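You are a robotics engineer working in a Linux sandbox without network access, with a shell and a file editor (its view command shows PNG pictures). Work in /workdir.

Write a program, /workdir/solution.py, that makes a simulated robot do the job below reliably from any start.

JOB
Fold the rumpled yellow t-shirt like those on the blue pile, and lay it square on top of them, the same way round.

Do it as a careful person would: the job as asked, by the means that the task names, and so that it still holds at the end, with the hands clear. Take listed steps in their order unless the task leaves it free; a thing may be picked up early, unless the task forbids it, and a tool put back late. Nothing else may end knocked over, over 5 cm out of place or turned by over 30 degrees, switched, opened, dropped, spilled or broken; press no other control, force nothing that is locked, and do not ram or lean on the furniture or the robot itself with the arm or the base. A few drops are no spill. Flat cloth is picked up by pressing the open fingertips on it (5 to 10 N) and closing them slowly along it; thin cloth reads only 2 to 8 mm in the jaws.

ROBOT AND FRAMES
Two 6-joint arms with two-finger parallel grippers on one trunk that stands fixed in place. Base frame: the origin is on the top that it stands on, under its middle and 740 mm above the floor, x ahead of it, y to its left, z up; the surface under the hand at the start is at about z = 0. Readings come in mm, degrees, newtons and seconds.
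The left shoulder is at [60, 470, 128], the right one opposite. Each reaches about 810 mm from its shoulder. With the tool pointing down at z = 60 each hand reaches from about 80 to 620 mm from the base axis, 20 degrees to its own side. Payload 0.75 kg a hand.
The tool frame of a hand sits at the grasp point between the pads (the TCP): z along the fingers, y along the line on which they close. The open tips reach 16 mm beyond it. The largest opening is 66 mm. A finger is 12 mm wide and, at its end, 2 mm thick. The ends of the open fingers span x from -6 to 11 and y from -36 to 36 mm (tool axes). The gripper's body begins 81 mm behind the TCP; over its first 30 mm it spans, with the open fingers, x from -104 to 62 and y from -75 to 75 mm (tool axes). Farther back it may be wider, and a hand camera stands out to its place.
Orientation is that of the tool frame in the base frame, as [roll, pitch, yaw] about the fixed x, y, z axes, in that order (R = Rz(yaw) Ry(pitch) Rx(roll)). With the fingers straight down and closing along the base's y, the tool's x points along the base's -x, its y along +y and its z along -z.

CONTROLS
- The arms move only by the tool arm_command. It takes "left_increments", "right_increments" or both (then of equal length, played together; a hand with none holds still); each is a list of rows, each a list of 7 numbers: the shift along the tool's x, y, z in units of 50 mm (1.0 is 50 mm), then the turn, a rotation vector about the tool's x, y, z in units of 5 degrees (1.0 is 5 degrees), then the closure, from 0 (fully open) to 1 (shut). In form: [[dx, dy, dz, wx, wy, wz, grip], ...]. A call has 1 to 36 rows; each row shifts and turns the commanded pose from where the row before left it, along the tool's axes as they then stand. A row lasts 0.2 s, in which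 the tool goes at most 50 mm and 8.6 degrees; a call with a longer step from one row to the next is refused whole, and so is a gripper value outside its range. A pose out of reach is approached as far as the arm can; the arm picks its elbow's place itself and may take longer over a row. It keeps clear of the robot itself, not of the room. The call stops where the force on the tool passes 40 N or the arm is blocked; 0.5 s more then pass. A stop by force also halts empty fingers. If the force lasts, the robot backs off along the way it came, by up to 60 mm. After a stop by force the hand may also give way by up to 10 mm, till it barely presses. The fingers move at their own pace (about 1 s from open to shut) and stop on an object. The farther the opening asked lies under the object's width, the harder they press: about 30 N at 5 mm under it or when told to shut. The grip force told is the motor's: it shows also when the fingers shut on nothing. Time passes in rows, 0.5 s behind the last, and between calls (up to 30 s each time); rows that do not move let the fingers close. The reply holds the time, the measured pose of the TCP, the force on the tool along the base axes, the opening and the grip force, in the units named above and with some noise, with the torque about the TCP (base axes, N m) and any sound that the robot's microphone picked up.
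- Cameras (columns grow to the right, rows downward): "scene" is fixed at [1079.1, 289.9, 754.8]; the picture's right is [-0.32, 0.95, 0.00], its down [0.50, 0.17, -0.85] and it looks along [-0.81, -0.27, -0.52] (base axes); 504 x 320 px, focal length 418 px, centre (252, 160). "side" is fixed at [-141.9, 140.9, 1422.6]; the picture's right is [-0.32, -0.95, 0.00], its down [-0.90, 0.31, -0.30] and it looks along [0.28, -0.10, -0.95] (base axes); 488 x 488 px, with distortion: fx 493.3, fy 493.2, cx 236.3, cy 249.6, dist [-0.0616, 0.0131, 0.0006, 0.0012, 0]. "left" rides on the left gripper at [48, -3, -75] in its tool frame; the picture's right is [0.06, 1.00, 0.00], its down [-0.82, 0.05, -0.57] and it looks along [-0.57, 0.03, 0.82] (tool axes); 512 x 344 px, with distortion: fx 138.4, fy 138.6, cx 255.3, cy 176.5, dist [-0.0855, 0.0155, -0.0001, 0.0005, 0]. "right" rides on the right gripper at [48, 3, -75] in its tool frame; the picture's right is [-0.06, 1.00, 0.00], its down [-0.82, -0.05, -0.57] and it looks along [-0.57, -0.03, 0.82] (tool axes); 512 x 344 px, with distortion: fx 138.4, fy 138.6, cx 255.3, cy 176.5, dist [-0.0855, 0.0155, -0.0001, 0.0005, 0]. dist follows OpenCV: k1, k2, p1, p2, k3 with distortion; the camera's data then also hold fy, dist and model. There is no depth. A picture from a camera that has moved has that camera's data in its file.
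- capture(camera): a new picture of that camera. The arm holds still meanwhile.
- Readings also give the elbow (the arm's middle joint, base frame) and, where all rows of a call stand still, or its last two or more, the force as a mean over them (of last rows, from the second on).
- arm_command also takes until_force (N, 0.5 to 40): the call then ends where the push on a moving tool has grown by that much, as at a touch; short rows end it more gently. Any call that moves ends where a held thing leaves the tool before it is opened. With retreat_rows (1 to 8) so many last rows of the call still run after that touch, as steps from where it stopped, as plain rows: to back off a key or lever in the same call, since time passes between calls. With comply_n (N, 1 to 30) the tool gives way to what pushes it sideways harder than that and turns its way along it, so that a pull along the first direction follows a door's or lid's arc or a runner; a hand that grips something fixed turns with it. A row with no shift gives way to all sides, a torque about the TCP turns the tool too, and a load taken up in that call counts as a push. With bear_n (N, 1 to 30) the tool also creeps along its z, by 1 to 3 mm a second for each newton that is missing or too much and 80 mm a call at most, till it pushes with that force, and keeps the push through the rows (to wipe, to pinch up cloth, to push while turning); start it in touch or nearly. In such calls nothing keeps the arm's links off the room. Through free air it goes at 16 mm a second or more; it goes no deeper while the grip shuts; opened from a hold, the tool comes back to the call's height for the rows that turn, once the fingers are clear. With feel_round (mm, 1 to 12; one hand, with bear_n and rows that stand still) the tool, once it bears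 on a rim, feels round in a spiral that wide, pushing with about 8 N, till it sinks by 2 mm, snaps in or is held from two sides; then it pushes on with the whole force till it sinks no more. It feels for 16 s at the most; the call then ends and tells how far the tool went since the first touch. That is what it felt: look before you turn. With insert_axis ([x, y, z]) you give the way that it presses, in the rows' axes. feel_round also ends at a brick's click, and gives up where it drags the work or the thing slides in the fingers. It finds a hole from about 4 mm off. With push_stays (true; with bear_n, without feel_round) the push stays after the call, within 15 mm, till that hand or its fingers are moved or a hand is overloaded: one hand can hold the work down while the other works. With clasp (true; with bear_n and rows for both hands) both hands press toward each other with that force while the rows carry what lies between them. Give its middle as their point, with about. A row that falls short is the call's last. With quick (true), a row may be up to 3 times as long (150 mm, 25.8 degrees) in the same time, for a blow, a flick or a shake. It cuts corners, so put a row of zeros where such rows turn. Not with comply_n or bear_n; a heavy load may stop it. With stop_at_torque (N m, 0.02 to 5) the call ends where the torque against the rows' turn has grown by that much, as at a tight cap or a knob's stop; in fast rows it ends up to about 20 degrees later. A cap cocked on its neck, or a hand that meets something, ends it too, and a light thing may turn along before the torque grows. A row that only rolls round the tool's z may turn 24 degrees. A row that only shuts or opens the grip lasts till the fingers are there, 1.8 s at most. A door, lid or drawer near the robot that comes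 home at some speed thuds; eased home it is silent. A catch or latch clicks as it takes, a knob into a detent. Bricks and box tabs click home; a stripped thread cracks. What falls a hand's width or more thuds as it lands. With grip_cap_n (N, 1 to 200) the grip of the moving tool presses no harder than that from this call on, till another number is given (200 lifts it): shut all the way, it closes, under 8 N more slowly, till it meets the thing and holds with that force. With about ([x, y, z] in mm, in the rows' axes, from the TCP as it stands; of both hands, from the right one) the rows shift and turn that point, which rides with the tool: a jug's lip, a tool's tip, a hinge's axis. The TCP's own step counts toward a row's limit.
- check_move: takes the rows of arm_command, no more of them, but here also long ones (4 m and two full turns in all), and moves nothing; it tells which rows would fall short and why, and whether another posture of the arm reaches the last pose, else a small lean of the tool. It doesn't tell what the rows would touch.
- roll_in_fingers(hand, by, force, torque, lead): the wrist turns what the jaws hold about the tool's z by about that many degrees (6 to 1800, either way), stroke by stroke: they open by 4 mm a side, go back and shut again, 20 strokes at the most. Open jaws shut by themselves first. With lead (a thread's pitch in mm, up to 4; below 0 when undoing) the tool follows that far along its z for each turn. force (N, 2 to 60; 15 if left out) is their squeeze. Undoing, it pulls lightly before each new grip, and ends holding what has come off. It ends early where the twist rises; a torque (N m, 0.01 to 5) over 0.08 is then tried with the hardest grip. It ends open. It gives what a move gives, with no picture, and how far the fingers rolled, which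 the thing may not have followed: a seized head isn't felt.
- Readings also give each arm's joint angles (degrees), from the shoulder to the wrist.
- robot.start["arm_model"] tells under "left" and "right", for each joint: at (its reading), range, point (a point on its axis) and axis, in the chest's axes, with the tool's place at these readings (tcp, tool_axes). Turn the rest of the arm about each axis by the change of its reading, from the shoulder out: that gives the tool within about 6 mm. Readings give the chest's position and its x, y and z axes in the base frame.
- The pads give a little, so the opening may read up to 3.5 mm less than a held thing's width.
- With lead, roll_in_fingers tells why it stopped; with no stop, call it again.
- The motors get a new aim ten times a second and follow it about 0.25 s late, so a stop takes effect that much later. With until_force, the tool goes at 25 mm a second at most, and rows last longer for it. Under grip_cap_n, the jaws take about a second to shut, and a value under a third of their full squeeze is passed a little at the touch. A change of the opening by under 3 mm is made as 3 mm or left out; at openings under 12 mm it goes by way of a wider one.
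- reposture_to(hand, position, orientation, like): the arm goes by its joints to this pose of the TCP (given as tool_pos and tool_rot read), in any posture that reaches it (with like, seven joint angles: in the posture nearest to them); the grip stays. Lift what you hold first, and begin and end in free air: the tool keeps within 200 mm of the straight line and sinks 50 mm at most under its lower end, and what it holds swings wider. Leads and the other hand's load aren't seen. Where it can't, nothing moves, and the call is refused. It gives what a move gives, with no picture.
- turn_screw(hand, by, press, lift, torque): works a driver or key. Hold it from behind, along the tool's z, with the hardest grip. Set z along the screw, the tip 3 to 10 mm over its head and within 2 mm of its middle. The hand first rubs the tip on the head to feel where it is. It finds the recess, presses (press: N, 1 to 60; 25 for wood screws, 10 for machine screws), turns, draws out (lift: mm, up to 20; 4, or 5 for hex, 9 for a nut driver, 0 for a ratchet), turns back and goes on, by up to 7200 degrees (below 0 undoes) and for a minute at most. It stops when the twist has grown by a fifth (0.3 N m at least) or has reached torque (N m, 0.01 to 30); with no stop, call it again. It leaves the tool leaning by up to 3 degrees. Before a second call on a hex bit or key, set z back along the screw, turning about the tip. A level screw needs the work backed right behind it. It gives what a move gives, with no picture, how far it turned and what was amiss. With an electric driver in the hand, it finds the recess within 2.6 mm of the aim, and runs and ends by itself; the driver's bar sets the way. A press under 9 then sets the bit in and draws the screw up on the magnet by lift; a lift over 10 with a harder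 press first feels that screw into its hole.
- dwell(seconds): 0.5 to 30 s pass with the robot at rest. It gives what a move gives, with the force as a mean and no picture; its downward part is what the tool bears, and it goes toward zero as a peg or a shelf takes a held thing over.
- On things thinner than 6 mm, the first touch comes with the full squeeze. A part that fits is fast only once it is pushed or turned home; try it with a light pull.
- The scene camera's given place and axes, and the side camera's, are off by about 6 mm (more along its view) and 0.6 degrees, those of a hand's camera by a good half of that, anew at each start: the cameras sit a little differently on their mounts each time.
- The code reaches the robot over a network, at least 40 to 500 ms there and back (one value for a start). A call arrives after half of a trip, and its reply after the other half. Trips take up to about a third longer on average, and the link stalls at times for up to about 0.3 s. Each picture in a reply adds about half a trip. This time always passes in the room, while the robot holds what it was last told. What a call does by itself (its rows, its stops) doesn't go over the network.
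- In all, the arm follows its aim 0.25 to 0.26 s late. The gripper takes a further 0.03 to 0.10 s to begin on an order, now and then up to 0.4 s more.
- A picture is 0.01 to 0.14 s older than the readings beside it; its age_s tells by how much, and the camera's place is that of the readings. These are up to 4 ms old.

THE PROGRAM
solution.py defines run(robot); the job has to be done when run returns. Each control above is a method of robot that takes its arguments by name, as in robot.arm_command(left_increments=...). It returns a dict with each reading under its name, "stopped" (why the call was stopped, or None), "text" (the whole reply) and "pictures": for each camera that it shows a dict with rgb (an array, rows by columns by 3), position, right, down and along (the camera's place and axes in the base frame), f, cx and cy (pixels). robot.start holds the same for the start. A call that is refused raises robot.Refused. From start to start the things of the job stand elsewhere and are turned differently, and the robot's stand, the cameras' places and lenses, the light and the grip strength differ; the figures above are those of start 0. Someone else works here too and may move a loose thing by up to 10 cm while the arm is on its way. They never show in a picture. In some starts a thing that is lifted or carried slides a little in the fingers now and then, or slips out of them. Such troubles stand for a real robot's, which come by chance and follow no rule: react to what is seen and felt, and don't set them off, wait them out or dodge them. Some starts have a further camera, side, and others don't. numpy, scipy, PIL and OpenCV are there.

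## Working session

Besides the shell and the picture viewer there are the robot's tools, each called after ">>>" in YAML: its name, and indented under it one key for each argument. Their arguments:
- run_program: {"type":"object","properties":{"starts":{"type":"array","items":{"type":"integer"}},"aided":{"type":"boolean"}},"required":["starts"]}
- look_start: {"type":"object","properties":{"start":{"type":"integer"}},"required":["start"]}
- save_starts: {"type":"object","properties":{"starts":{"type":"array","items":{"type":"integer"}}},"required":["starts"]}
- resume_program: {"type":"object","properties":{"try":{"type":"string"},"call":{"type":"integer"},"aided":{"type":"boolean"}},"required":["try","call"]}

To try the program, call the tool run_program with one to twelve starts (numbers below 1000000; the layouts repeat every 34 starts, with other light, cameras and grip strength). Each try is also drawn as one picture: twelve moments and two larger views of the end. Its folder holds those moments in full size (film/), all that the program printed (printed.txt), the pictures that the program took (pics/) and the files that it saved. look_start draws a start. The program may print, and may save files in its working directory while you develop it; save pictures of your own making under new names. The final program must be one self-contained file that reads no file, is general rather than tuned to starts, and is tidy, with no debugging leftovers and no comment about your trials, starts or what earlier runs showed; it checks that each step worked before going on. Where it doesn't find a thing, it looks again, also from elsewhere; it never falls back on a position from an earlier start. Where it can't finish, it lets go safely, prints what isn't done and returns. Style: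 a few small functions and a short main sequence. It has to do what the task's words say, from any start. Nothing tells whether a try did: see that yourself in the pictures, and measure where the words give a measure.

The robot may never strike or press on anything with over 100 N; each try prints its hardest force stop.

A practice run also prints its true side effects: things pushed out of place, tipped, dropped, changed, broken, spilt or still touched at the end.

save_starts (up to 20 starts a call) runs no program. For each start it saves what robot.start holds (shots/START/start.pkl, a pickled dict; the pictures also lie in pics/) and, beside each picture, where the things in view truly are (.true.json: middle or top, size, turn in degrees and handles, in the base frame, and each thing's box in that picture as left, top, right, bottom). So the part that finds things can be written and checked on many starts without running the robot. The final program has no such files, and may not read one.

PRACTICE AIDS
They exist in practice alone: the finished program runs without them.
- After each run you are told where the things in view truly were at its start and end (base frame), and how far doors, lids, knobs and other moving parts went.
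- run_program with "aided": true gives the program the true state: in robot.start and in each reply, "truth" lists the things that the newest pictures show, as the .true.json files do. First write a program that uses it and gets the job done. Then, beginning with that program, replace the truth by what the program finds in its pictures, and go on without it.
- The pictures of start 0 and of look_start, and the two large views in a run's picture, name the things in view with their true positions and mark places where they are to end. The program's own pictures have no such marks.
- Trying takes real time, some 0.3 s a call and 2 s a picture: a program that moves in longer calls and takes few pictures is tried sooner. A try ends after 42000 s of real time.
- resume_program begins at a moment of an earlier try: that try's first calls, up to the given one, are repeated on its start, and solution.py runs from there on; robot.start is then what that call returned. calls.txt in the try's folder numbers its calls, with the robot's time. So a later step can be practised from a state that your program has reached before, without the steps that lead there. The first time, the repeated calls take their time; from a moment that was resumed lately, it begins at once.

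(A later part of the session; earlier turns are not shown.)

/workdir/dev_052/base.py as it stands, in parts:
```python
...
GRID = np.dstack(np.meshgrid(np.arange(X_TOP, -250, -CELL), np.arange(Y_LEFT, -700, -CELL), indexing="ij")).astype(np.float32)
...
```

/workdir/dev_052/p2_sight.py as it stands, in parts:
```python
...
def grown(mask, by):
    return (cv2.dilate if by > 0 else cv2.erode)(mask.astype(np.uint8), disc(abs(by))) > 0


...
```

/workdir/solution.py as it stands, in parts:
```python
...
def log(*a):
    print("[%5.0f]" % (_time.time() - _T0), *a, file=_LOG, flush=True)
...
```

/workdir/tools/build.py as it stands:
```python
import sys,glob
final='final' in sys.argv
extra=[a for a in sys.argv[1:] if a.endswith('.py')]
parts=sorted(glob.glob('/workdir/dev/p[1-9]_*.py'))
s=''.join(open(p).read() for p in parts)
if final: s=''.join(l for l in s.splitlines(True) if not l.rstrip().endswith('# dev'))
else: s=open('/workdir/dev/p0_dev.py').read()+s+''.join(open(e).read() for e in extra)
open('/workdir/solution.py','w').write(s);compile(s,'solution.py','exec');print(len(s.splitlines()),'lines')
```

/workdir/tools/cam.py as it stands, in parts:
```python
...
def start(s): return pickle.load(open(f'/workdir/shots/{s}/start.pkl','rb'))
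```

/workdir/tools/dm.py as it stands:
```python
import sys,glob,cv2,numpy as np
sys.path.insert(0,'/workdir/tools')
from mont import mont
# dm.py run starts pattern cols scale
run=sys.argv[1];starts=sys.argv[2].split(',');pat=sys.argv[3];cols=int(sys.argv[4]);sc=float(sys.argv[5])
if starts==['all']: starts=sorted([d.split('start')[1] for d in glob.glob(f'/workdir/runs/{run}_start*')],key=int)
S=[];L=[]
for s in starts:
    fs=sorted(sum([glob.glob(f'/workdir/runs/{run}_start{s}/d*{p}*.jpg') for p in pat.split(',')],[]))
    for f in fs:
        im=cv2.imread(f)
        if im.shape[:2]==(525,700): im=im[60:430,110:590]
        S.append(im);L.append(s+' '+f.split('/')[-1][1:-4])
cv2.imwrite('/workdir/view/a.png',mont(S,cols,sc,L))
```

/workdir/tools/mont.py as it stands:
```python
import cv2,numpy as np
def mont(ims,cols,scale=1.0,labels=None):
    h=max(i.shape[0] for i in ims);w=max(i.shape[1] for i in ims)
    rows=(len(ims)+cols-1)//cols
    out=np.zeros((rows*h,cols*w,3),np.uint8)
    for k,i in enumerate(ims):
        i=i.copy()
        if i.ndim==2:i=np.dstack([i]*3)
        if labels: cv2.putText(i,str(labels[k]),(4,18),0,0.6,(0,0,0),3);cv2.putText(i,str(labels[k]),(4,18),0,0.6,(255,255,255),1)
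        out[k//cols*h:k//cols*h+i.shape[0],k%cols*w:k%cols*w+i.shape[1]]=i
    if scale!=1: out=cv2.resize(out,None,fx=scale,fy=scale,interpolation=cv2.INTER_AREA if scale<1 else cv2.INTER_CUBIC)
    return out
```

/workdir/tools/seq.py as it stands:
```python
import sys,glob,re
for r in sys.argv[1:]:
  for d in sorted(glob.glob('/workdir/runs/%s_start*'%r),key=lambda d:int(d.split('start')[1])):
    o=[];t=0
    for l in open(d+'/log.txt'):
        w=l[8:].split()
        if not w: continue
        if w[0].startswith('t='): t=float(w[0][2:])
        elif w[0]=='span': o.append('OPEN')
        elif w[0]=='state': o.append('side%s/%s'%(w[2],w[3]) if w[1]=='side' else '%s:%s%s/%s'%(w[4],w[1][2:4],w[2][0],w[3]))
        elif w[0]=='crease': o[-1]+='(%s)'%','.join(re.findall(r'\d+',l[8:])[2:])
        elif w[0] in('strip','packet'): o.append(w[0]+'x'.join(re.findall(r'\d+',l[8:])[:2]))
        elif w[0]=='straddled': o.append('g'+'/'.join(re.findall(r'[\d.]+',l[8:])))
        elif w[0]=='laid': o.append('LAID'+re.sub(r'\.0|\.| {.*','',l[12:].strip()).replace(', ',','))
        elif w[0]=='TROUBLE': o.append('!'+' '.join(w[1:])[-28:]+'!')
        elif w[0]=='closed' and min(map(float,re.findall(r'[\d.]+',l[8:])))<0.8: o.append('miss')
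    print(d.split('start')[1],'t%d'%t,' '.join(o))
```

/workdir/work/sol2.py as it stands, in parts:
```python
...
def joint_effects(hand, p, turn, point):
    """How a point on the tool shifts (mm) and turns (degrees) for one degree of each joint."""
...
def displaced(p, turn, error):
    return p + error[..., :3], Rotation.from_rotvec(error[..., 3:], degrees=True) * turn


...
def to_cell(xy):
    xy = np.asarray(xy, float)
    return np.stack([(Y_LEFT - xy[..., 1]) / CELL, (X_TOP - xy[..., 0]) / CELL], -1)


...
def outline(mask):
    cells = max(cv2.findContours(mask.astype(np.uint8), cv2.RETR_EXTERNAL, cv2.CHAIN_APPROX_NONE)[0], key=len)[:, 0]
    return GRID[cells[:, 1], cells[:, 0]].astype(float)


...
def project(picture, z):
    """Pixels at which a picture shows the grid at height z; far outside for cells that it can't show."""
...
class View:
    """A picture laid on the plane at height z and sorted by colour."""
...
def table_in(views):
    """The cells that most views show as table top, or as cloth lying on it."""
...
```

>>> run_program:
  starts: [15,18,19,25,20,22,23,29,27,28,46,89]
  aided: true

```text
start 15: the program ran to its end; ended at 455 s after 235 calls; force stops 0; side effects: none; picture: runs/052_start15/film.png
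truly, at the start (base frame, mm): yellow t-shirt middle [279.0, -155.0, 28.0], its own corners (two of the hem, then the upper outer ends) [[214.0, -161.0, 2.0], [272.0, -232.0, 2.0], [310.0, -247.0, 1.0], [208.0, -94.0, 1.0]], the middle of its top edge [380.0, -138.0, 2.0], 21% lying open; folded blue t-shirt middle [521.0, -476.0, 31.0], turned -44.0 degrees; folded blue t-shirt middle [526.0, -483.0, 10.0], turned -46.0 degrees
truly, at the end (base frame, mm): yellow t-shirt middle [507.0, -472.0, 60.0], its own corners (two of the hem, then the upper outer ends) [[566.0, -361.0, 46.0], [588.0, -433.0, 57.0], [493.0, -395.0, 64.0], [574.0, -488.0, 55.0]], the middle of its top edge [567.0, -386.0, 52.0], 23% lying open; folded blue t-shirt middle [514.0, -466.0, 31.0], turned -51.0 degrees; folded blue t-shirt middle [519.0, -471.0, 10.0], turned -52.0 degrees
The shirt is folded and lies on the pile.

start 18: the program ran to its end; ended at 404 s after 191 calls; force stops 0; side effects: none; picture: runs/052_start18/film.png
truly, at the start (base frame, mm): yellow t-shirt middle [203.0, -151.0, 28.0], its own corners (two of the hem, then the upper outer ends) [[138.0, -156.0, 2.0], [195.0, -228.0, 2.0], [233.0, -243.0, 1.0], [133.0, -89.0, 1.0]], the middle of its top edge [303.0, -135.0, 2.0], 20% lying open; folded blue t-shirt middle [485.0, -441.0, 31.0], turned -44.0 degrees; folded blue t-shirt middle [491.0, -447.0, 10.0], turned -46.0 degrees
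truly, at the end (base frame, mm): yellow t-shirt middle [477.0, -448.0, 58.0], its own corners (two of the hem, then the upper outer ends) [[518.0, -335.0, 55.0], [541.0, -380.0, 49.0], [470.0, -365.0, 68.0], [554.0, -489.0, 49.0]], the middle of its top edge [537.0, -357.0, 61.0], 22% lying open; folded blue t-shirt middle [479.0, -442.0, 31.0], turned -49.0 degrees; folded blue t-shirt middle [484.0, -448.0, 10.0], turned -51.0 degrees
The shirt is folded and lies on the pile.

start 19: the program ran to its end; ended at 380 s after 196 calls; force stops 0; side effects: none; picture: runs/052_start19/film.png
truly, at the start (base frame, mm): yellow t-shirt middle [183.0, -193.0, 28.0], its own corners (two of the hem, then the upper outer ends) [[141.0, -244.0, 2.0], [233.0, -252.0, 2.0], [270.0, -235.0, 1.0], [90.0, -202.0, 1.0]], the middle of its top edge [241.0, -110.0, 2.0], 21% lying open; folded blue t-shirt middle [485.0, -441.0, 31.0], turned -44.0 degrees; folded blue t-shirt middle [491.0, -448.0, 10.0], turned -46.0 degrees
truly, at the end (base frame, mm): yellow t-shirt middle [473.0, -430.0, 59.0], its own corners (two of the hem, then the upper outer ends) [[500.0, -328.0, 54.0], [560.0, -406.0, 48.0], [472.0, -354.0, 64.0], [539.0, -441.0, 62.0]], the middle of its top edge [548.0, -349.0, 44.0], 24% lying open; folded blue t-shirt middle [481.0, -431.0, 31.0], turned -47.0 degrees; folded blue t-shirt middle [484.0, -434.0, 10.0], turned -49.0 degrees
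The shirt is folded and lies on the pile.

start 25: the program ran to its end; ended at 330 s after 255 calls; force stops 0; side effects: none; picture: runs/052_start25/film.png
truly, at the start (base frame, mm): yellow t-shirt middle [193.0, -96.0, 28.0], its own corners (two of the hem, then the upper outer ends) [[133.0, -121.0, 2.0], [209.0, -172.0, 2.0], [250.0, -175.0, 1.0], [108.0, -59.0, 1.0]], the middle of its top edge [285.0, -51.0, 2.0], 20% lying open; folded blue t-shirt middle [485.0, -441.0, 31.0], turned -44.0 degrees; folded blue t-shirt middle [491.0, -448.0, 10.0], turned -46.0 degrees
truly, at the end (base frame, mm): yellow t-shirt middle [120.0, 61.0, 12.0], its own corners (two of the hem, then the upper outer ends) [[131.0, -161.0, 18.0], [78.0, -135.0, 8.0], [221.0, 73.0, 14.0], [264.0, 158.0, 7.0]], the middle of its top edge [68.0, 276.0, 16.0], 39% lying open; folded blue t-shirt middle [485.0, -441.0, 31.0], turned -44.0 degrees; folded blue t-shirt middle [491.0, -448.0, 10.0], turned -46.0 degrees
Not done: the shirt could not be laid flat in time.

start 20: the program ran to its end; ended at 377 s after 191 calls; force stops 0; side effects: none; picture: runs/052_start20/film.png
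truly, at the start (base frame, mm): yellow t-shirt middle [226.0, 137.0, 28.0], its own corners (two of the hem, then the upper outer ends) [[277.0, 96.0, 2.0], [285.0, 187.0, 2.0], [268.0, 224.0, 1.0], [233.0, 44.0, 1.0]], the middle of its top edge [143.0, 196.0, 2.0], 21% lying open; folded blue t-shirt middle [512.0, 414.0, 31.0], turned 46.0 degrees; folded blue t-shirt middle [518.0, 420.0, 10.0], turned 44.0 degrees; sale sign middle [332.0, 658.0, 71.0], turned 45.0 degrees
truly, at the end (base frame, mm): yellow t-shirt middle [510.0, 396.0, 55.0], its own corners (two of the hem, then the upper outer ends) [[393.0, 395.0, 43.0], [475.0, 479.0, 46.0], [439.0, 387.0, 49.0], [499.0, 470.0, 61.0]], the middle of its top edge [412.0, 461.0, 43.0], 27% lying open; sale sign middle [332.0, 658.0, 71.0], turned 45.0 degrees; folded blue t-shirt middle [499.0, 410.0, 31.0], turned 57.0 degrees; folded blue t-shirt middle [496.0, 411.0, 10.0], turned 56.0 degrees
The shirt is folded and lies on the pile.

start 22: the program ran to its end; ended at 318 s after 147 calls; force stops 0; side effects: none; picture: runs/052_start22/film.png
truly, at the start (base frame, mm): yellow t-shirt middle [184.0, 76.0, 28.0], its own corners (two of the hem, then the upper outer ends) [[207.0, 15.0, 2.0], [260.0, 90.0, 2.0], [263.0, 131.0, 1.0], [145.0, -9.0, 1.0]], the middle of its top edge [140.0, 168.0, 2.0], 21% lying open; folded blue t-shirt middle [512.0, 414.0, 31.0], turned 46.0 degrees; folded blue t-shirt middle [518.0, 420.0, 10.0], turned 44.0 degrees
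truly, at the end (base frame, mm): yellow t-shirt middle [516.0, 399.0, 57.0], its own corners (two of the hem, then the upper outer ends) [[419.0, 441.0, 44.0], [475.0, 499.0, 54.0], [451.0, 389.0, 55.0], [510.0, 467.0, 64.0]], the middle of its top edge [456.0, 490.0, 51.0], 24% lying open; sale sign middle [332.0, 658.0, 71.0], turned 45.0 degrees; folded blue t-shirt middle [508.0, 410.0, 31.0], turned 42.0 degrees; folded blue t-shirt middle [512.0, 414.0, 10.0], turned 40.0 degrees
The shirt is folded and lies on the pile.

start 23: the program ran to its end; ended at 280 s after 146 calls; force stops 0; side effects: none; picture: runs/052_start23/film.png
truly, at the start (base frame, mm): yellow t-shirt middle [303.0, 97.0, 28.0], its own corners (two of the hem, then the upper outer ends) [[342.0, 45.0, 2.0], [373.0, 131.0, 2.0], [365.0, 172.0, 1.0], [288.0, 5.0, 1.0]], the middle of its top edge [236.0, 174.0, 2.0], 20% lying open; folded blue t-shirt middle [512.0, 414.0, 31.0], turned 46.0 degrees; sale sign middle [332.0, 658.0, 71.0], turned 45.0 degrees; folded blue t-shirt middle [518.0, 420.0, 10.0], turned 44.0 degrees
truly, at the end (base frame, mm): yellow t-shirt middle [527.0, 386.0, 54.0], its own corners (two of the hem, then the upper outer ends) [[429.0, 448.0, 49.0], [505.0, 509.0, 51.0], [458.0, 389.0, 51.0], [541.0, 438.0, 58.0]], the middle of its top edge [477.0, 478.0, 53.0], 26% lying open; sale sign middle [332.0, 658.0, 71.0], turned 45.0 degrees; folded blue t-shirt middle [522.0, 392.0, 31.0], turned 37.0 degrees; folded blue t-shirt middle [520.0, 390.0, 10.0], turned 35.0 degrees
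The shirt is folded and lies on the pile.

start 29: the program ran to its end; ended at 322 s after 164 calls; force stops 0; side effects: none; picture: runs/052_start29/film.png
truly, at the start (base frame, mm): yellow t-shirt middle [216.0, 54.0, 28.0], its own corners (two of the hem, then the upper outer ends) [[249.0, -3.0, 2.0], [290.0, 79.0, 2.0], [287.0, 120.0, 1.0], [190.0, -36.0, 1.0]], the middle of its top edge [159.0, 138.0, 2.0], 21% lying open; folded blue t-shirt middle [512.0, 414.0, 31.0], turned 46.0 degrees; folded blue t-shirt middle [518.0, 420.0, 10.0], turned 44.0 degrees; sale sign middle [332.0, 658.0, 71.0], turned 45.0 degrees
truly, at the end (base frame, mm): yellow t-shirt middle [504.0, 394.0, 55.0], its own corners (two of the hem, then the upper outer ends) [[405.0, 439.0, 51.0], [441.0, 476.0, 47.0], [432.0, 374.0, 51.0], [482.0, 454.0, 69.0]], the middle of its top edge [415.0, 447.0, 53.0], 25% lying open; sale sign middle [332.0, 658.0, 71.0], turned 45.0 degrees; folded blue t-shirt middle [498.0, 406.0, 31.0], turned 57.0 degrees; folded blue t-shirt middle [494.0, 407.0, 10.0], turned 57.0 degrees
The shirt is folded and lies on the pile.

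start 27: the program ran to its end; ended at 327 s after 188 calls; force stops 0; side effects: none; picture: runs/052_start27/film.png
truly, at the start (base frame, mm): yellow t-shirt middle [144.0, -204.0, 28.0], its own corners (two of the hem, then the upper outer ends) [[197.0, -243.0, 2.0], [200.0, -151.0, 2.0], [181.0, -115.0, 1.0], [157.0, -297.0, 1.0]], the middle of its top edge [57.0, -151.0, 2.0], 21% lying open; folded blue t-shirt middle [119.0, 205.0, 31.0], turned 91.0 degrees; folded blue t-shirt middle [120.0, 213.0, 10.0], turned 89.0 degrees
truly, at the end (base frame, mm): yellow t-shirt middle [137.0, 207.0, 55.0], its own corners (two of the hem, then the upper outer ends) [[44.0, 150.0, 43.0], [46.0, 268.0, 49.0], [70.0, 167.0, 49.0], [89.0, 247.0, 67.0]], the middle of its top edge [32.0, 214.0, 43.0], 26% lying open; folded blue t-shirt middle [124.0, 210.0, 31.0], turned 89.0 degrees; folded blue t-shirt middle [117.0, 221.0, 10.0], turned 87.0 degrees
The shirt is folded and lies on the pile.

start 28: the program ran to its end; ended at 474 s after 223 calls; force stops 0; side effects: none; picture: runs/052_start28/film.png
truly, at the start (base frame, mm): yellow t-shirt middle [193.0, -248.0, 28.0], its own corners (two of the hem, then the upper outer ends) [[258.0, -260.0, 2.0], [221.0, -176.0, 2.0], [188.0, -152.0, 1.0], [245.0, -326.0, 1.0]], the middle of its top edge [92.0, -238.0, 2.0], 20% lying open; folded blue t-shirt middle [119.0, 205.0, 31.0], turned 91.0 degrees; folded blue t-shirt middle [120.0, 213.0, 10.0], turned 89.0 degrees
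truly, at the end (base frame, mm): yellow t-shirt middle [118.0, 199.0, 55.0], its own corners (two of the hem, then the upper outer ends) [[36.0, 165.0, 51.0], [24.0, 249.0, 53.0], [51.0, 179.0, 54.0], [59.0, 219.0, 71.0]], the middle of its top edge [13.0, 206.0, 45.0], 28% lying open; folded blue t-shirt middle [121.0, 206.0, 31.0], turned 94.0 degrees; folded blue t-shirt middle [110.0, 209.0, 10.0], turned 92.0 degrees
The shirt is folded and lies on the pile.

start 46: the program ran to its end; ended at 350 s after 177 calls; force stops 0; side effects: none; picture: runs/052_start46/film.png
truly, at the start (base frame, mm): yellow t-shirt middle [222.0, -189.0, 28.0], its own corners (two of the hem, then the upper outer ends) [[282.0, -216.0, 2.0], [266.0, -126.0, 2.0], [240.0, -94.0, 1.0], [254.0, -277.0, 1.0]], the middle of its top edge [127.0, -155.0, 2.0], 20% lying open; folded blue t-shirt middle [219.0, 205.0, 31.0], turned 91.0 degrees; folded blue t-shirt middle [220.0, 213.0, 10.0], turned 89.0 degrees
truly, at the end (base frame, mm): yellow t-shirt middle [335.0, -244.0, 7.0], its own corners (two of the hem, then the upper outer ends) [[240.0, -494.0, 13.0], [507.0, -382.0, 2.0], [429.0, -42.0, 5.0], [451.0, -226.0, 8.0]], the middle of its top edge [249.0, -62.0, 2.0], 60% lying open; folded blue t-shirt middle [219.0, 205.0, 31.0], turned 91.0 degrees; folded blue t-shirt middle [220.0, 213.0, 10.0], turned 89.0 degrees
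Not done: the shirt could not be laid flat in time.

start 89: the program ran to its end; ended at 321 s after 272 calls; force stops 0; side effects: sale tee on the floor; picture: runs/052_start89/film.png
truly, at the start (base frame, mm): yellow t-shirt middle [157.0, -238.0, 28.0], its own corners (two of the hem, then the upper outer ends) [[222.0, -250.0, 2.0], [185.0, -166.0, 2.0], [152.0, -142.0, 1.0], [209.0, -316.0, 1.0]], the middle of its top edge [56.0, -228.0, 2.0], 20% lying open; folded blue t-shirt middle [119.0, 205.0, 31.0], turned 91.0 degrees; folded blue t-shirt middle [120.0, 213.0, 10.0], turned 89.0 degrees
truly, at the end (base frame, mm): folded blue t-shirt middle [119.0, 205.0, 31.0], turned 91.0 degrees; folded blue t-shirt middle [120.0, 213.0, 10.0], turned 89.0 degrees
Not done: the yellow shirt was not found.
```

```bash
cd /workdir; python tools/seq.py 052; python tools/dm.py 052 all laid 6 0.9
```

```text
15 t454 side0/29 OPEN side1/83 OPEN side1/83 OPEN side1/82 OPEN side2/81 0:91u/21 1:96d/22(82,82) strip419x169 packet195x172 g7.6/6.8 LAID[[0,-4],[4,-7]] [  6 -15]
18 t403 side0/38 OPEN side1/109 OPEN side2/100 0:94d/20 1:96u/27(105,108) 2:95d/30(74,92) strip430x170 packet202x158 g6.8/7.8 LAID[[5,-2],[-5,1]] [  6 -18]
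19 t379 side0/31 OPEN side2/66 0:70u/155 side0/79 OPEN side2/82 0:93u/46 1:96d/25(70,84) strip420x169 packet200x169 g7.8/6.8 LAID[[10,0],[2,-4]] [ 18 -28]
20 t377 side0/37 OPEN side2/98 0:92u/30 1:96d/25(103,107) 2:96u/25(69,89) 3:96d/22(90,75) strip432x178 packet214x180 g7.3/7.0 LAID[[4,17],[17,-0]] [-1 -5]
22 t317 side0/34 OPEN side2/107 0:96u/18 1:96d/24(90,97) strip423x169 packet201x171 g8.0/7.2 LAID[[-5,8],[8,-6]] [ -6 -29]
23 t279 side0/30 OPEN side2/96 0:96u/24 1:96d/16(93,97) strip427x180 packet198x180 g8.5/8.9 LAID[[1,5],[10,7]] [-11 -25]
25 t330 side0/30 OPEN side1/60 !annot reach [ 58. -80. 144.]! side1/60 !annot reach [ 44. -21. 163.]! side1/60 !annot reach [ 45. -21. 163.]! side1/60 !annot reach [ 43. -26. 158.]! side1/60 !annot reach [ 45. -21. 163.]! side1/60 !annot reach [ 45. -21. 163.]! side1/60 !annot reach [ 41. -27. 158.]! side1/60 !annot reach [ 45. -21. 163.]! side1/60 !annot reach [ 44. -21. 163.]! side1/60 !annot reach [ 45. -21. 163.]! side1/60 !annot reach [ 44. -21. 163.]! side1/60 !annot reach [ 44. -21. 163.]! side1/60 !annot reach [ 45. -21. 163.]! side1/60 !annot reach [ 45. -21. 163.]! side1/60 !annot reach [ 44. -21. 163.]! !uld not be laid flat in time!
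27 t326 side0/30 OPEN side2/81 0:87u/20 side2/119 0:97d/19 1:96u/21(82,90) 2:96d/20(78,88) strip425x175 packet215x180 g7.6/8.0 LAID[[-2,11],[14,7]] [ -2 -20]
28 t474 side0/32 OPEN side2/74 0:89u/73 1:87d/37 side2/87 OPEN side2/80 0:95d/17 1:97u/20(68,70) 2:96d/23(74,90) strip421x177 packet208x176 g6.3/7.6 LAID[[10,-8],[12,1]] [ 19 -26]
29 t321 side0/29 OPEN side2/86 0:93u/29 1:97d/21(68,87) strip423x174 packet205x189 g8.3/7.7 LAID[[-5,7],[11,-6]] [-10  -9]
46 t349 side0/37 OPEN side1/73 OPEN side1/75 OPEN side1/103 OPEN side0/55 OPEN !uld not be laid flat in time!
89 t321 side0/29 !the shirt's end was not seen! !e yellow shirt was not found! !e yellow shirt was not found! !e yellow shirt was not found! !e yellow shirt was not found! !e yellow shirt was not found! !e yellow shirt was not found! !e yellow shirt was not found! !e yellow shirt was not found! !e yellow shirt was not found! !e yellow shirt was not found! !e yellow shirt was not found! !e yellow shirt was not found! !e yellow shirt was not found! !e yellow shirt was not found! !e yellow shirt was not found!
```

View /workdir/view/a.png

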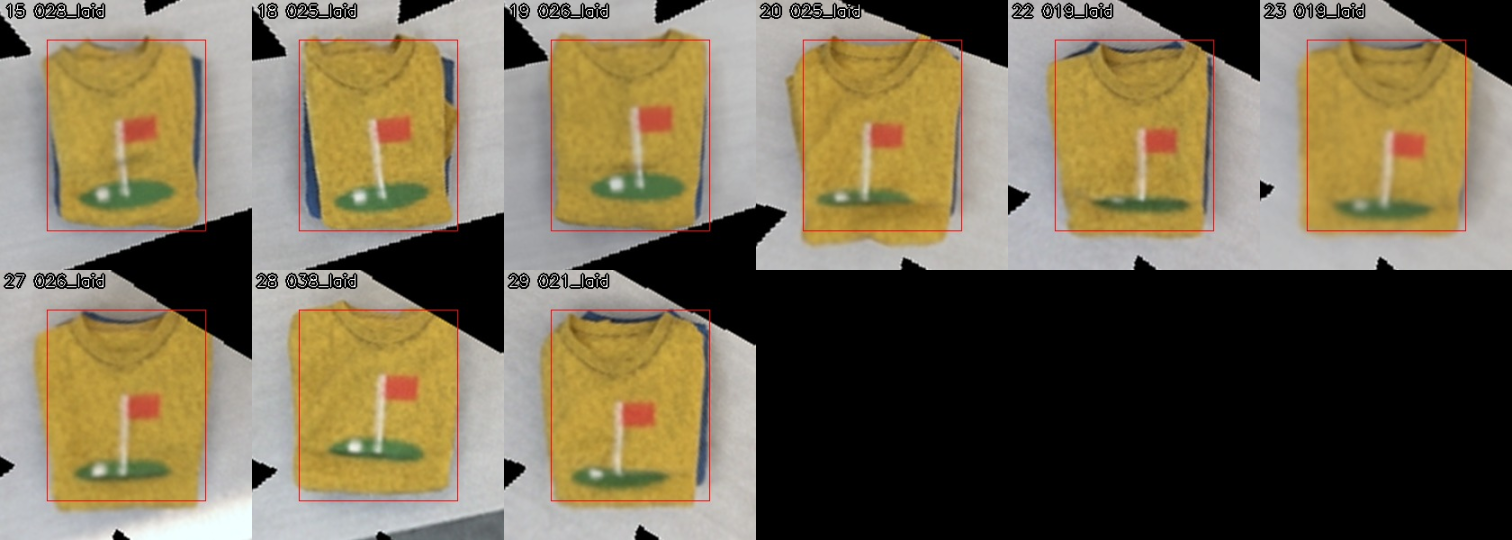

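```bash
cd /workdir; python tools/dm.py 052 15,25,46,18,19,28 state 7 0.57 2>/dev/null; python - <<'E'
import glob,cv2,sys
sys.path.insert(0,'/workdir/tools')
from mont import mont
S=[];L=[]
for s,n in ((15,5),(25,2),(46,5),(18,3),(19,5),(28,6),(27,3),(20,2),(22,2),(23,2),(29,2)):
    for f in sorted(glob.glob('/workdir/runs/052_start%d/d*state.jpg'%s))[1:n]:
        S.append(cv2.imread(f));L.append('%d %s'%(s,f.split('/')[-1][1:4]))
cv2.imwrite('/workdir/view/a.png',mont(S,6,0.8,L))
E
grep -v "saved" runs/052_start89/log.txt | sed -n 11,32p | cut -c9-230
```

```text
t=25.7 | l [142, 167, 307] e[-1, 0, 2] w66.0 F[0, 0, 2] | r [251, -476, 264] e[-2, 0, -2] w66.0 F[1, 1, 3]  
pile [118. 204.] 180 [119.0, 205.0, 31.0] 91.0 [120.0, 213.0, 89.0]
plan [237.5 100. ] -90 1419
t=29.0 | l [261, 485, 263] e[1, 0, -2] w66.0 F[-2, -1, -3] | r [253, -476, 264] e[0, -1, -2] w66.0 F[-3, 0, -4]  
state side  0 29
truth [[222.0, -250.0, 2.0], [185.0, -166.0, 2.0], [152.0, -142.0, 1.0], [209.0, -316.0, 1.0]] [56.0, -228.0, 2.0] 0.2 73.0
t=31.8 | l [260, 486, 265] e[1, 1, 0] w66.0 F[0, 0, -2] | r [178, -203, 315] e[2, 0, -1] w66.0 F[-1, -4, -4]  
t=33.6 | l [260, 485, 265] e[0, 0, 1] w66.0 F[2, 0, -1] | r [166, -243, 156] e[1, 1, 1] w66.0 F[1, 4, 1]  
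t=35.4 | r [168, -243, 50] e[1, 1, 3] w66.0 F[0, 1, 2]  
t=41.7 | r [167, -245, 46] e[0, -1, -1] w7.4 F[0, 0, 1]  
closed {'right': 7.4}
plan [ 475.  -262.5] -90 1
t=45.7 | l [260, 485, 267] e[0, 0, 2] w66.0 F[3, 1, 3] | r [456, -267, 492] e[-2, -1, -4] w7.3 F[-1, 0, -4]  
t=49.1 | r [477, -651, 148] e[6, 4, -1] w7.2 F[-6, 3, -2]  
t=50.0 | r [475, -651, 106] e[4, 4, 0] w7.2 F[1, 1, 2]  
t=51.7 | r [472, -657, 233] e[0, -2, -4] w66.0 F[-4, 3, -4]  
t=53.9 | r [446, -344, 316] e[0, 2, 1] w66.0 F[-6, -2, -4]  
TROUBLE the shirt's end was not seen
t=55.2 | l [259, 484, 265] e[0, -1, 1] w66.0 F[1, 0, 2]  
t=56.0 | l [259, 485, 264] e[0, 0, 0] w66.0 F[0, -2, 0]  
t=56.9 | r [446, -345, 316] e[0, 1, 1] w66.0 F[-6, -2, -4]  
t=58.7 | r [255, -476, 266] e[1, -1, 0] w66.0 F[4, 0, 2]  
```

View /workdir/view/a.png

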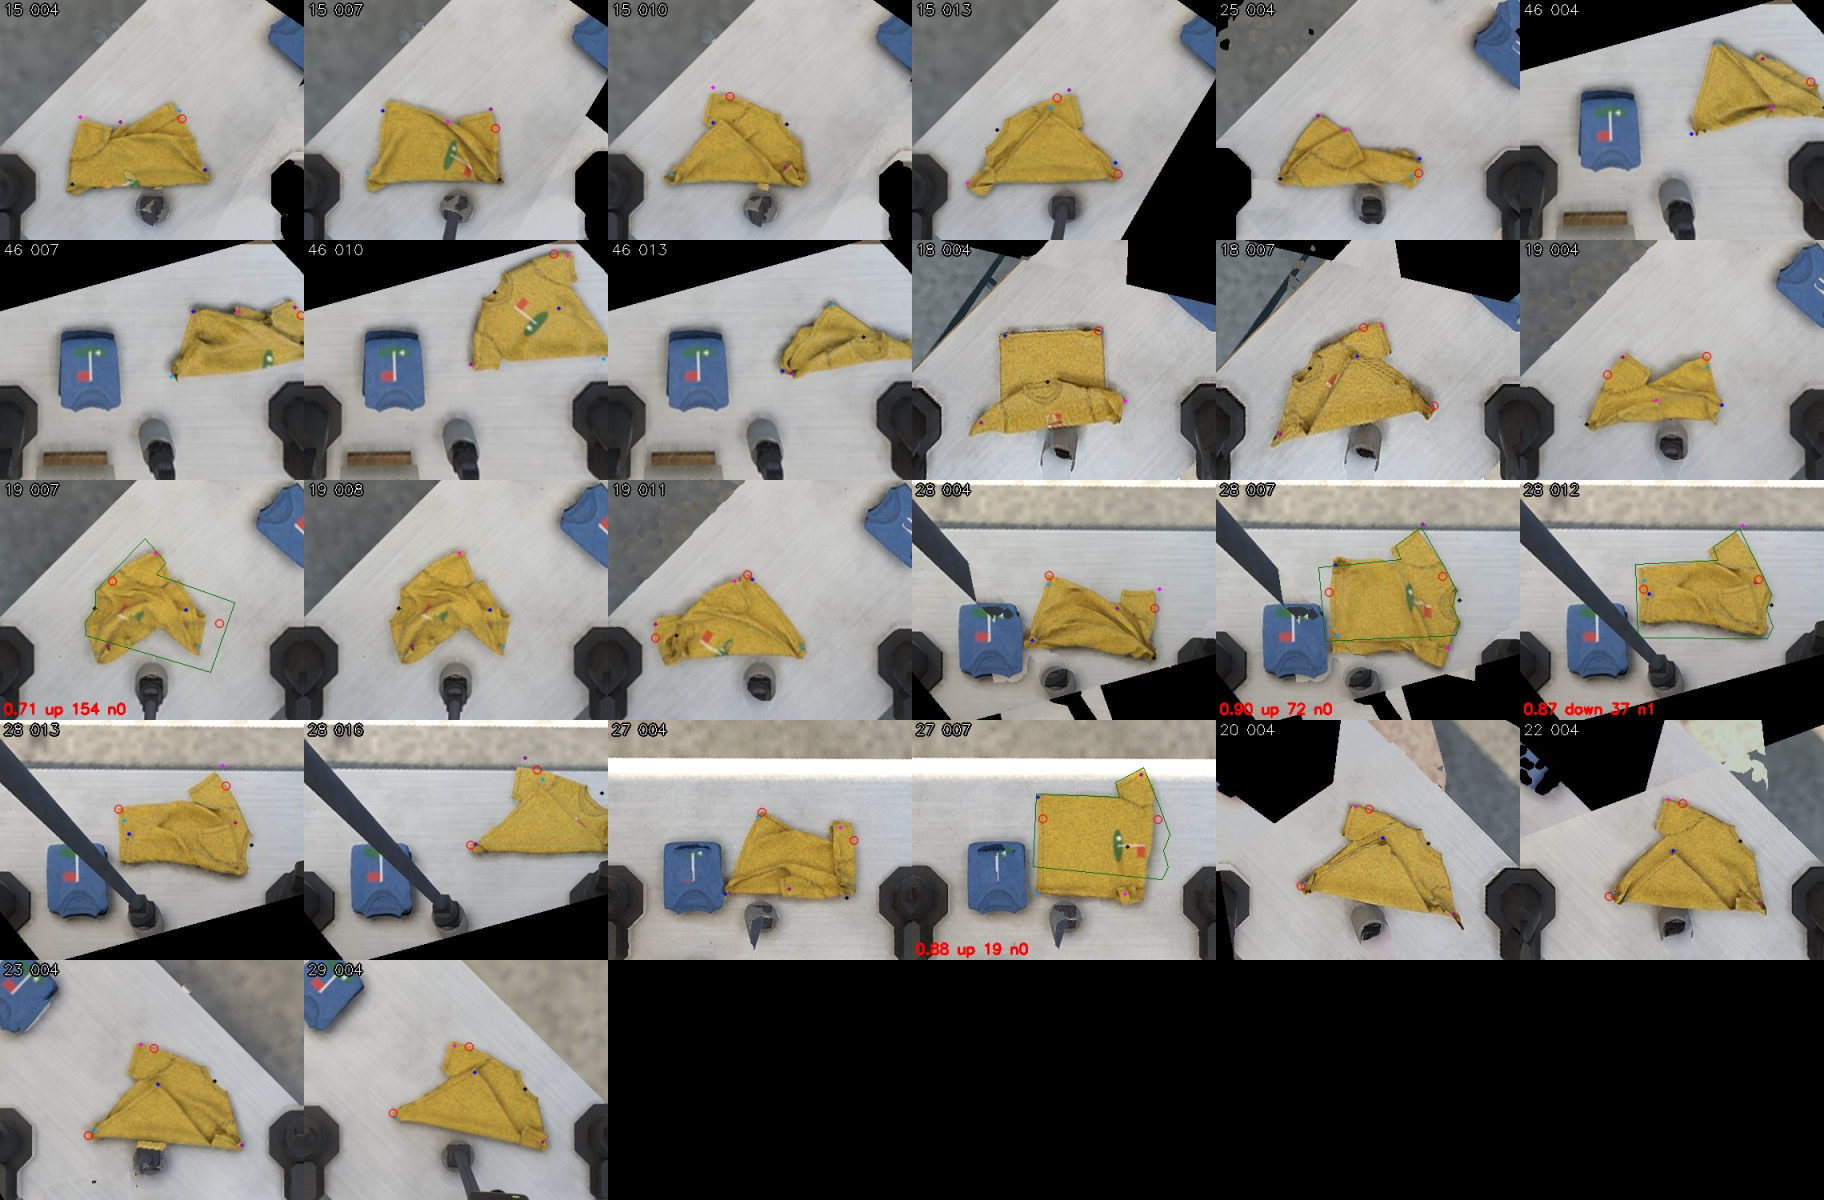

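```bash
cd /workdir; python tools/build.py final >/dev/null; cp solution.py work/sol2.py; python tools/build.py; cat > work/tab.py <<'E'
import sys,json,glob,re; sys.path.insert(0,'work'); sys.path.insert(0,'tools')
import numpy as np, cv2, pickle, sol2 as S
from mont import mont
from scipy.spatial.transform import Rotation as R
def load(run,s):
    d='runs/%s_start%d'%(run,s); E=dict(zip(S.HANDS,[np.array(eval(re.search(r'\[[^\]]*\]',l[8:]).group())) for l in open(d+'/log.txt') if 'calibrated' in l]))
    st=pickle.load(open('shots/0/start.pkl','rb')); out={}
    for c in ('scene','side','left','right'):
        fs=sorted(glob.glob(d+'/pics/*_%s.png'%c)); out[c]=[]
        for f in (fs[1:9] if c in S.HANDS else fs[:1] if c=='scene' or s%2 else []):
            p=json.load(open(f[:-4]+'.json')); p['rgb']=np.ascontiguousarray(cv2.imread(f)[...,::-1])
            ax=np.array([p[k] for k in ('right','down','along')]); p['pose']=np.array(p['position']),R.from_matrix(ax.T)
            if c in S.HANDS:
                T0=R.from_euler('xyz',st[c+'_tool_rot'],degrees=True); q=st['pictures'][c]
                mount=T0.inv()*R.from_matrix(np.array([q['right'],q['down'],q['along']]).T); off=T0.inv().apply(q['position']-np.array(st[c+'_tool_pos'])); T=p['pose'][1]*mount.inv()
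                p['pose']=S.displaced(*p['pose'],E[c]@np.vstack([S.joint_effects(c,p['pose'][0]-T.apply(off),T,T.apply(off)),np.kron(np.eye(2),ax)]))
            out[c].append(p)
    return out
def top(p,z=0):
    return cv2.remap(p['rgb'],*S.project(p,z),cv2.INTER_LINEAR)
if __name__=='__main__':
    I=[];L=[]
    for s in map(int,sys.argv[2].split(',')):
        P=load(sys.argv[1],s); pics=[(c,p) for c in P for p in P[c][-2:]]; V=[S.View(p,c,0) for c,p in pics]; T=S.table_in(V)
        for (c,p),v in zip(pics,V):
            im=np.ascontiguousarray((top(p)*(v.sharpness>0)[...,None])[...,::-1]); cv2.polylines(im,[np.round(S.to_cell(S.outline(T))).astype(np.int32)],True,(0,0,255),1); I.append(im);L.append('%d %s'%(s,c))
    cv2.imwrite('view/a.png',mont(I,6,0.55,L))
E
python work/tab.py 052 89,27,28,46
```

```text
1270 lines
```

View /workdir/view/a.png

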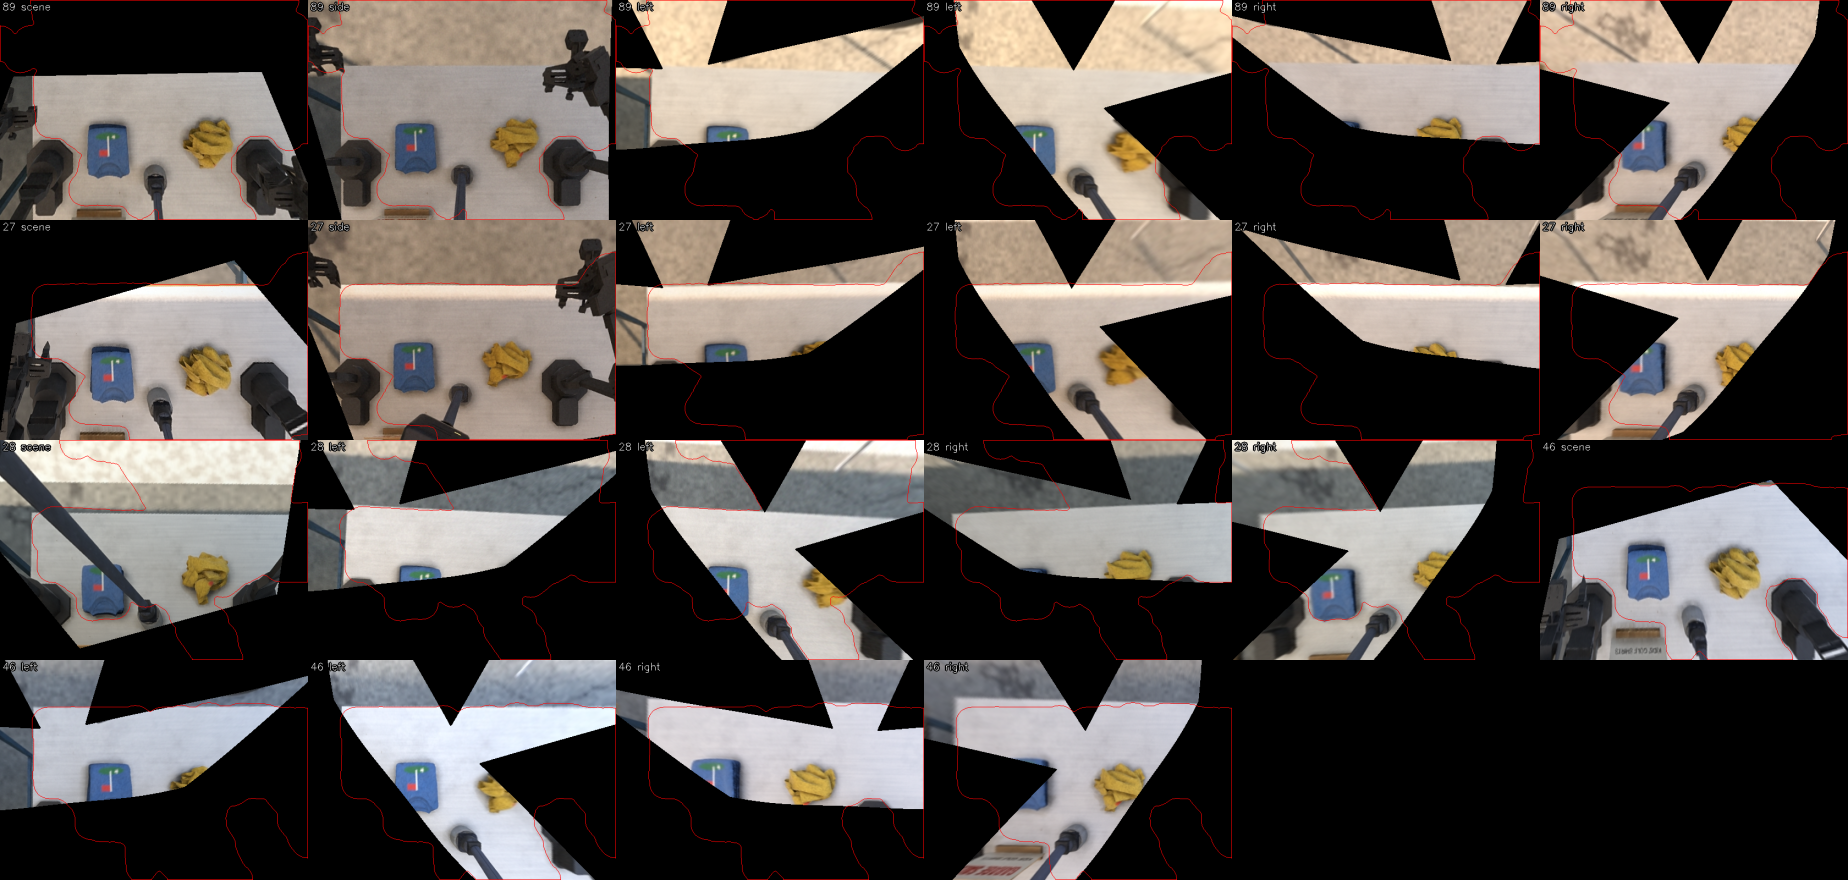

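```bash
cd /workdir; cat > work/tab2.py <<'E'
import sys; sys.path.insert(0,'work')
from tab import *
np.set_printoptions(precision=1,suppress=True)
def rough(p):
    g=np.log(top(p).mean(2).astype(np.float32)+8); g=cv2.GaussianBlur(g,(0,0),1.6)
    return np.sqrt(np.maximum(cv2.cornerMinEigenVal(g,11),0))*1000
I=[];L=[]
X,Y=S.GRID[...,0],S.GRID[...,1]
for s in (15,18,19,25,20,22,23,29,27,28,46,89):
    P=load('052',s); pics=[(c,p) for c in S.HANDS for p in (P[c][k] for k in (0,3,4,5,6,7))]; V=[S.View(p,c,0) for c,p in pics]
    d=(652-X-Y)/1.414 if s in(15,18,19,25) else (640-X+Y)/1.414 if s in(20,22,23,29) else (600 if s==46 else 500)-X
    Rs=np.array([np.where(S.grown(v.sharpness>0.25,-15),rough(p),np.nan) for (c,p),v in zip(pics,V)]); m=np.nanmedian(Rs,0)
    near=(np.abs(Y)<500)&(X>200)
    print(s,np.nanpercentile(m[near&(d>25)&(d<150)],(25,50,75,90)),np.nanpercentile(m[near&(d<-25)&(d>-150)],(10,25,50,75)))
    im=cv2.applyColorMap(np.clip(np.nan_to_num(m)*40,0,255).astype(np.uint8),cv2.COLORMAP_JET); I.append(im);L.append(str(s))
    T=np.array([np.where((v.sharpness>0.1)[...,None],top(p),np.nan) for (c,p),v in zip(pics,V)]); I.append(np.nan_to_num(np.nanmedian(T,0)).astype(np.uint8)[...,::-1].copy());L.append('')
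cv2.imwrite('view/a.png',mont(I,6,0.55,L))
E
python -W ignore work/tab2.py
```

```text
15 [1.9 2.2 2.7 9.3] [ 7.2  8.2  9.3 10.4]
18 [ 2.4  2.8  4.5 16. ] [ 7.6  8.6  9.9 11.1]
19 [ 2.   2.4  3.2 12.5] [ 6.9  7.9  9.  10.2]
25 [ 1.6  2.   2.9 11.5] [ 7.   8.1  9.2 10.4]
20 [1.9 2.2 2.7 3.3] [ 6.8  7.9  9.3 10.8]
22 [2.4 2.7 3.1 3.6] [ 6.8  8.   9.5 11.3]
23 [1.6 1.9 2.2 2.6] [6.2 7.1 8.2 9.6]
29 [2.2 2.6 3.1 3.7] [ 7.3  8.4  9.7 11.2]
27 [2.3 2.9 3.8 4.5] [ 7.6  8.4  9.4 10.5]
28 [2.1 2.5 3.  3.6] [ 8.1  8.9 10.1 11.5]
46 [1.5 2.  2.6 3.2] [ 8.2  9.2 10.5 12.2]
89 [1.6 2.  2.7 3.4] [6.8 7.6 8.5 9.6]
```

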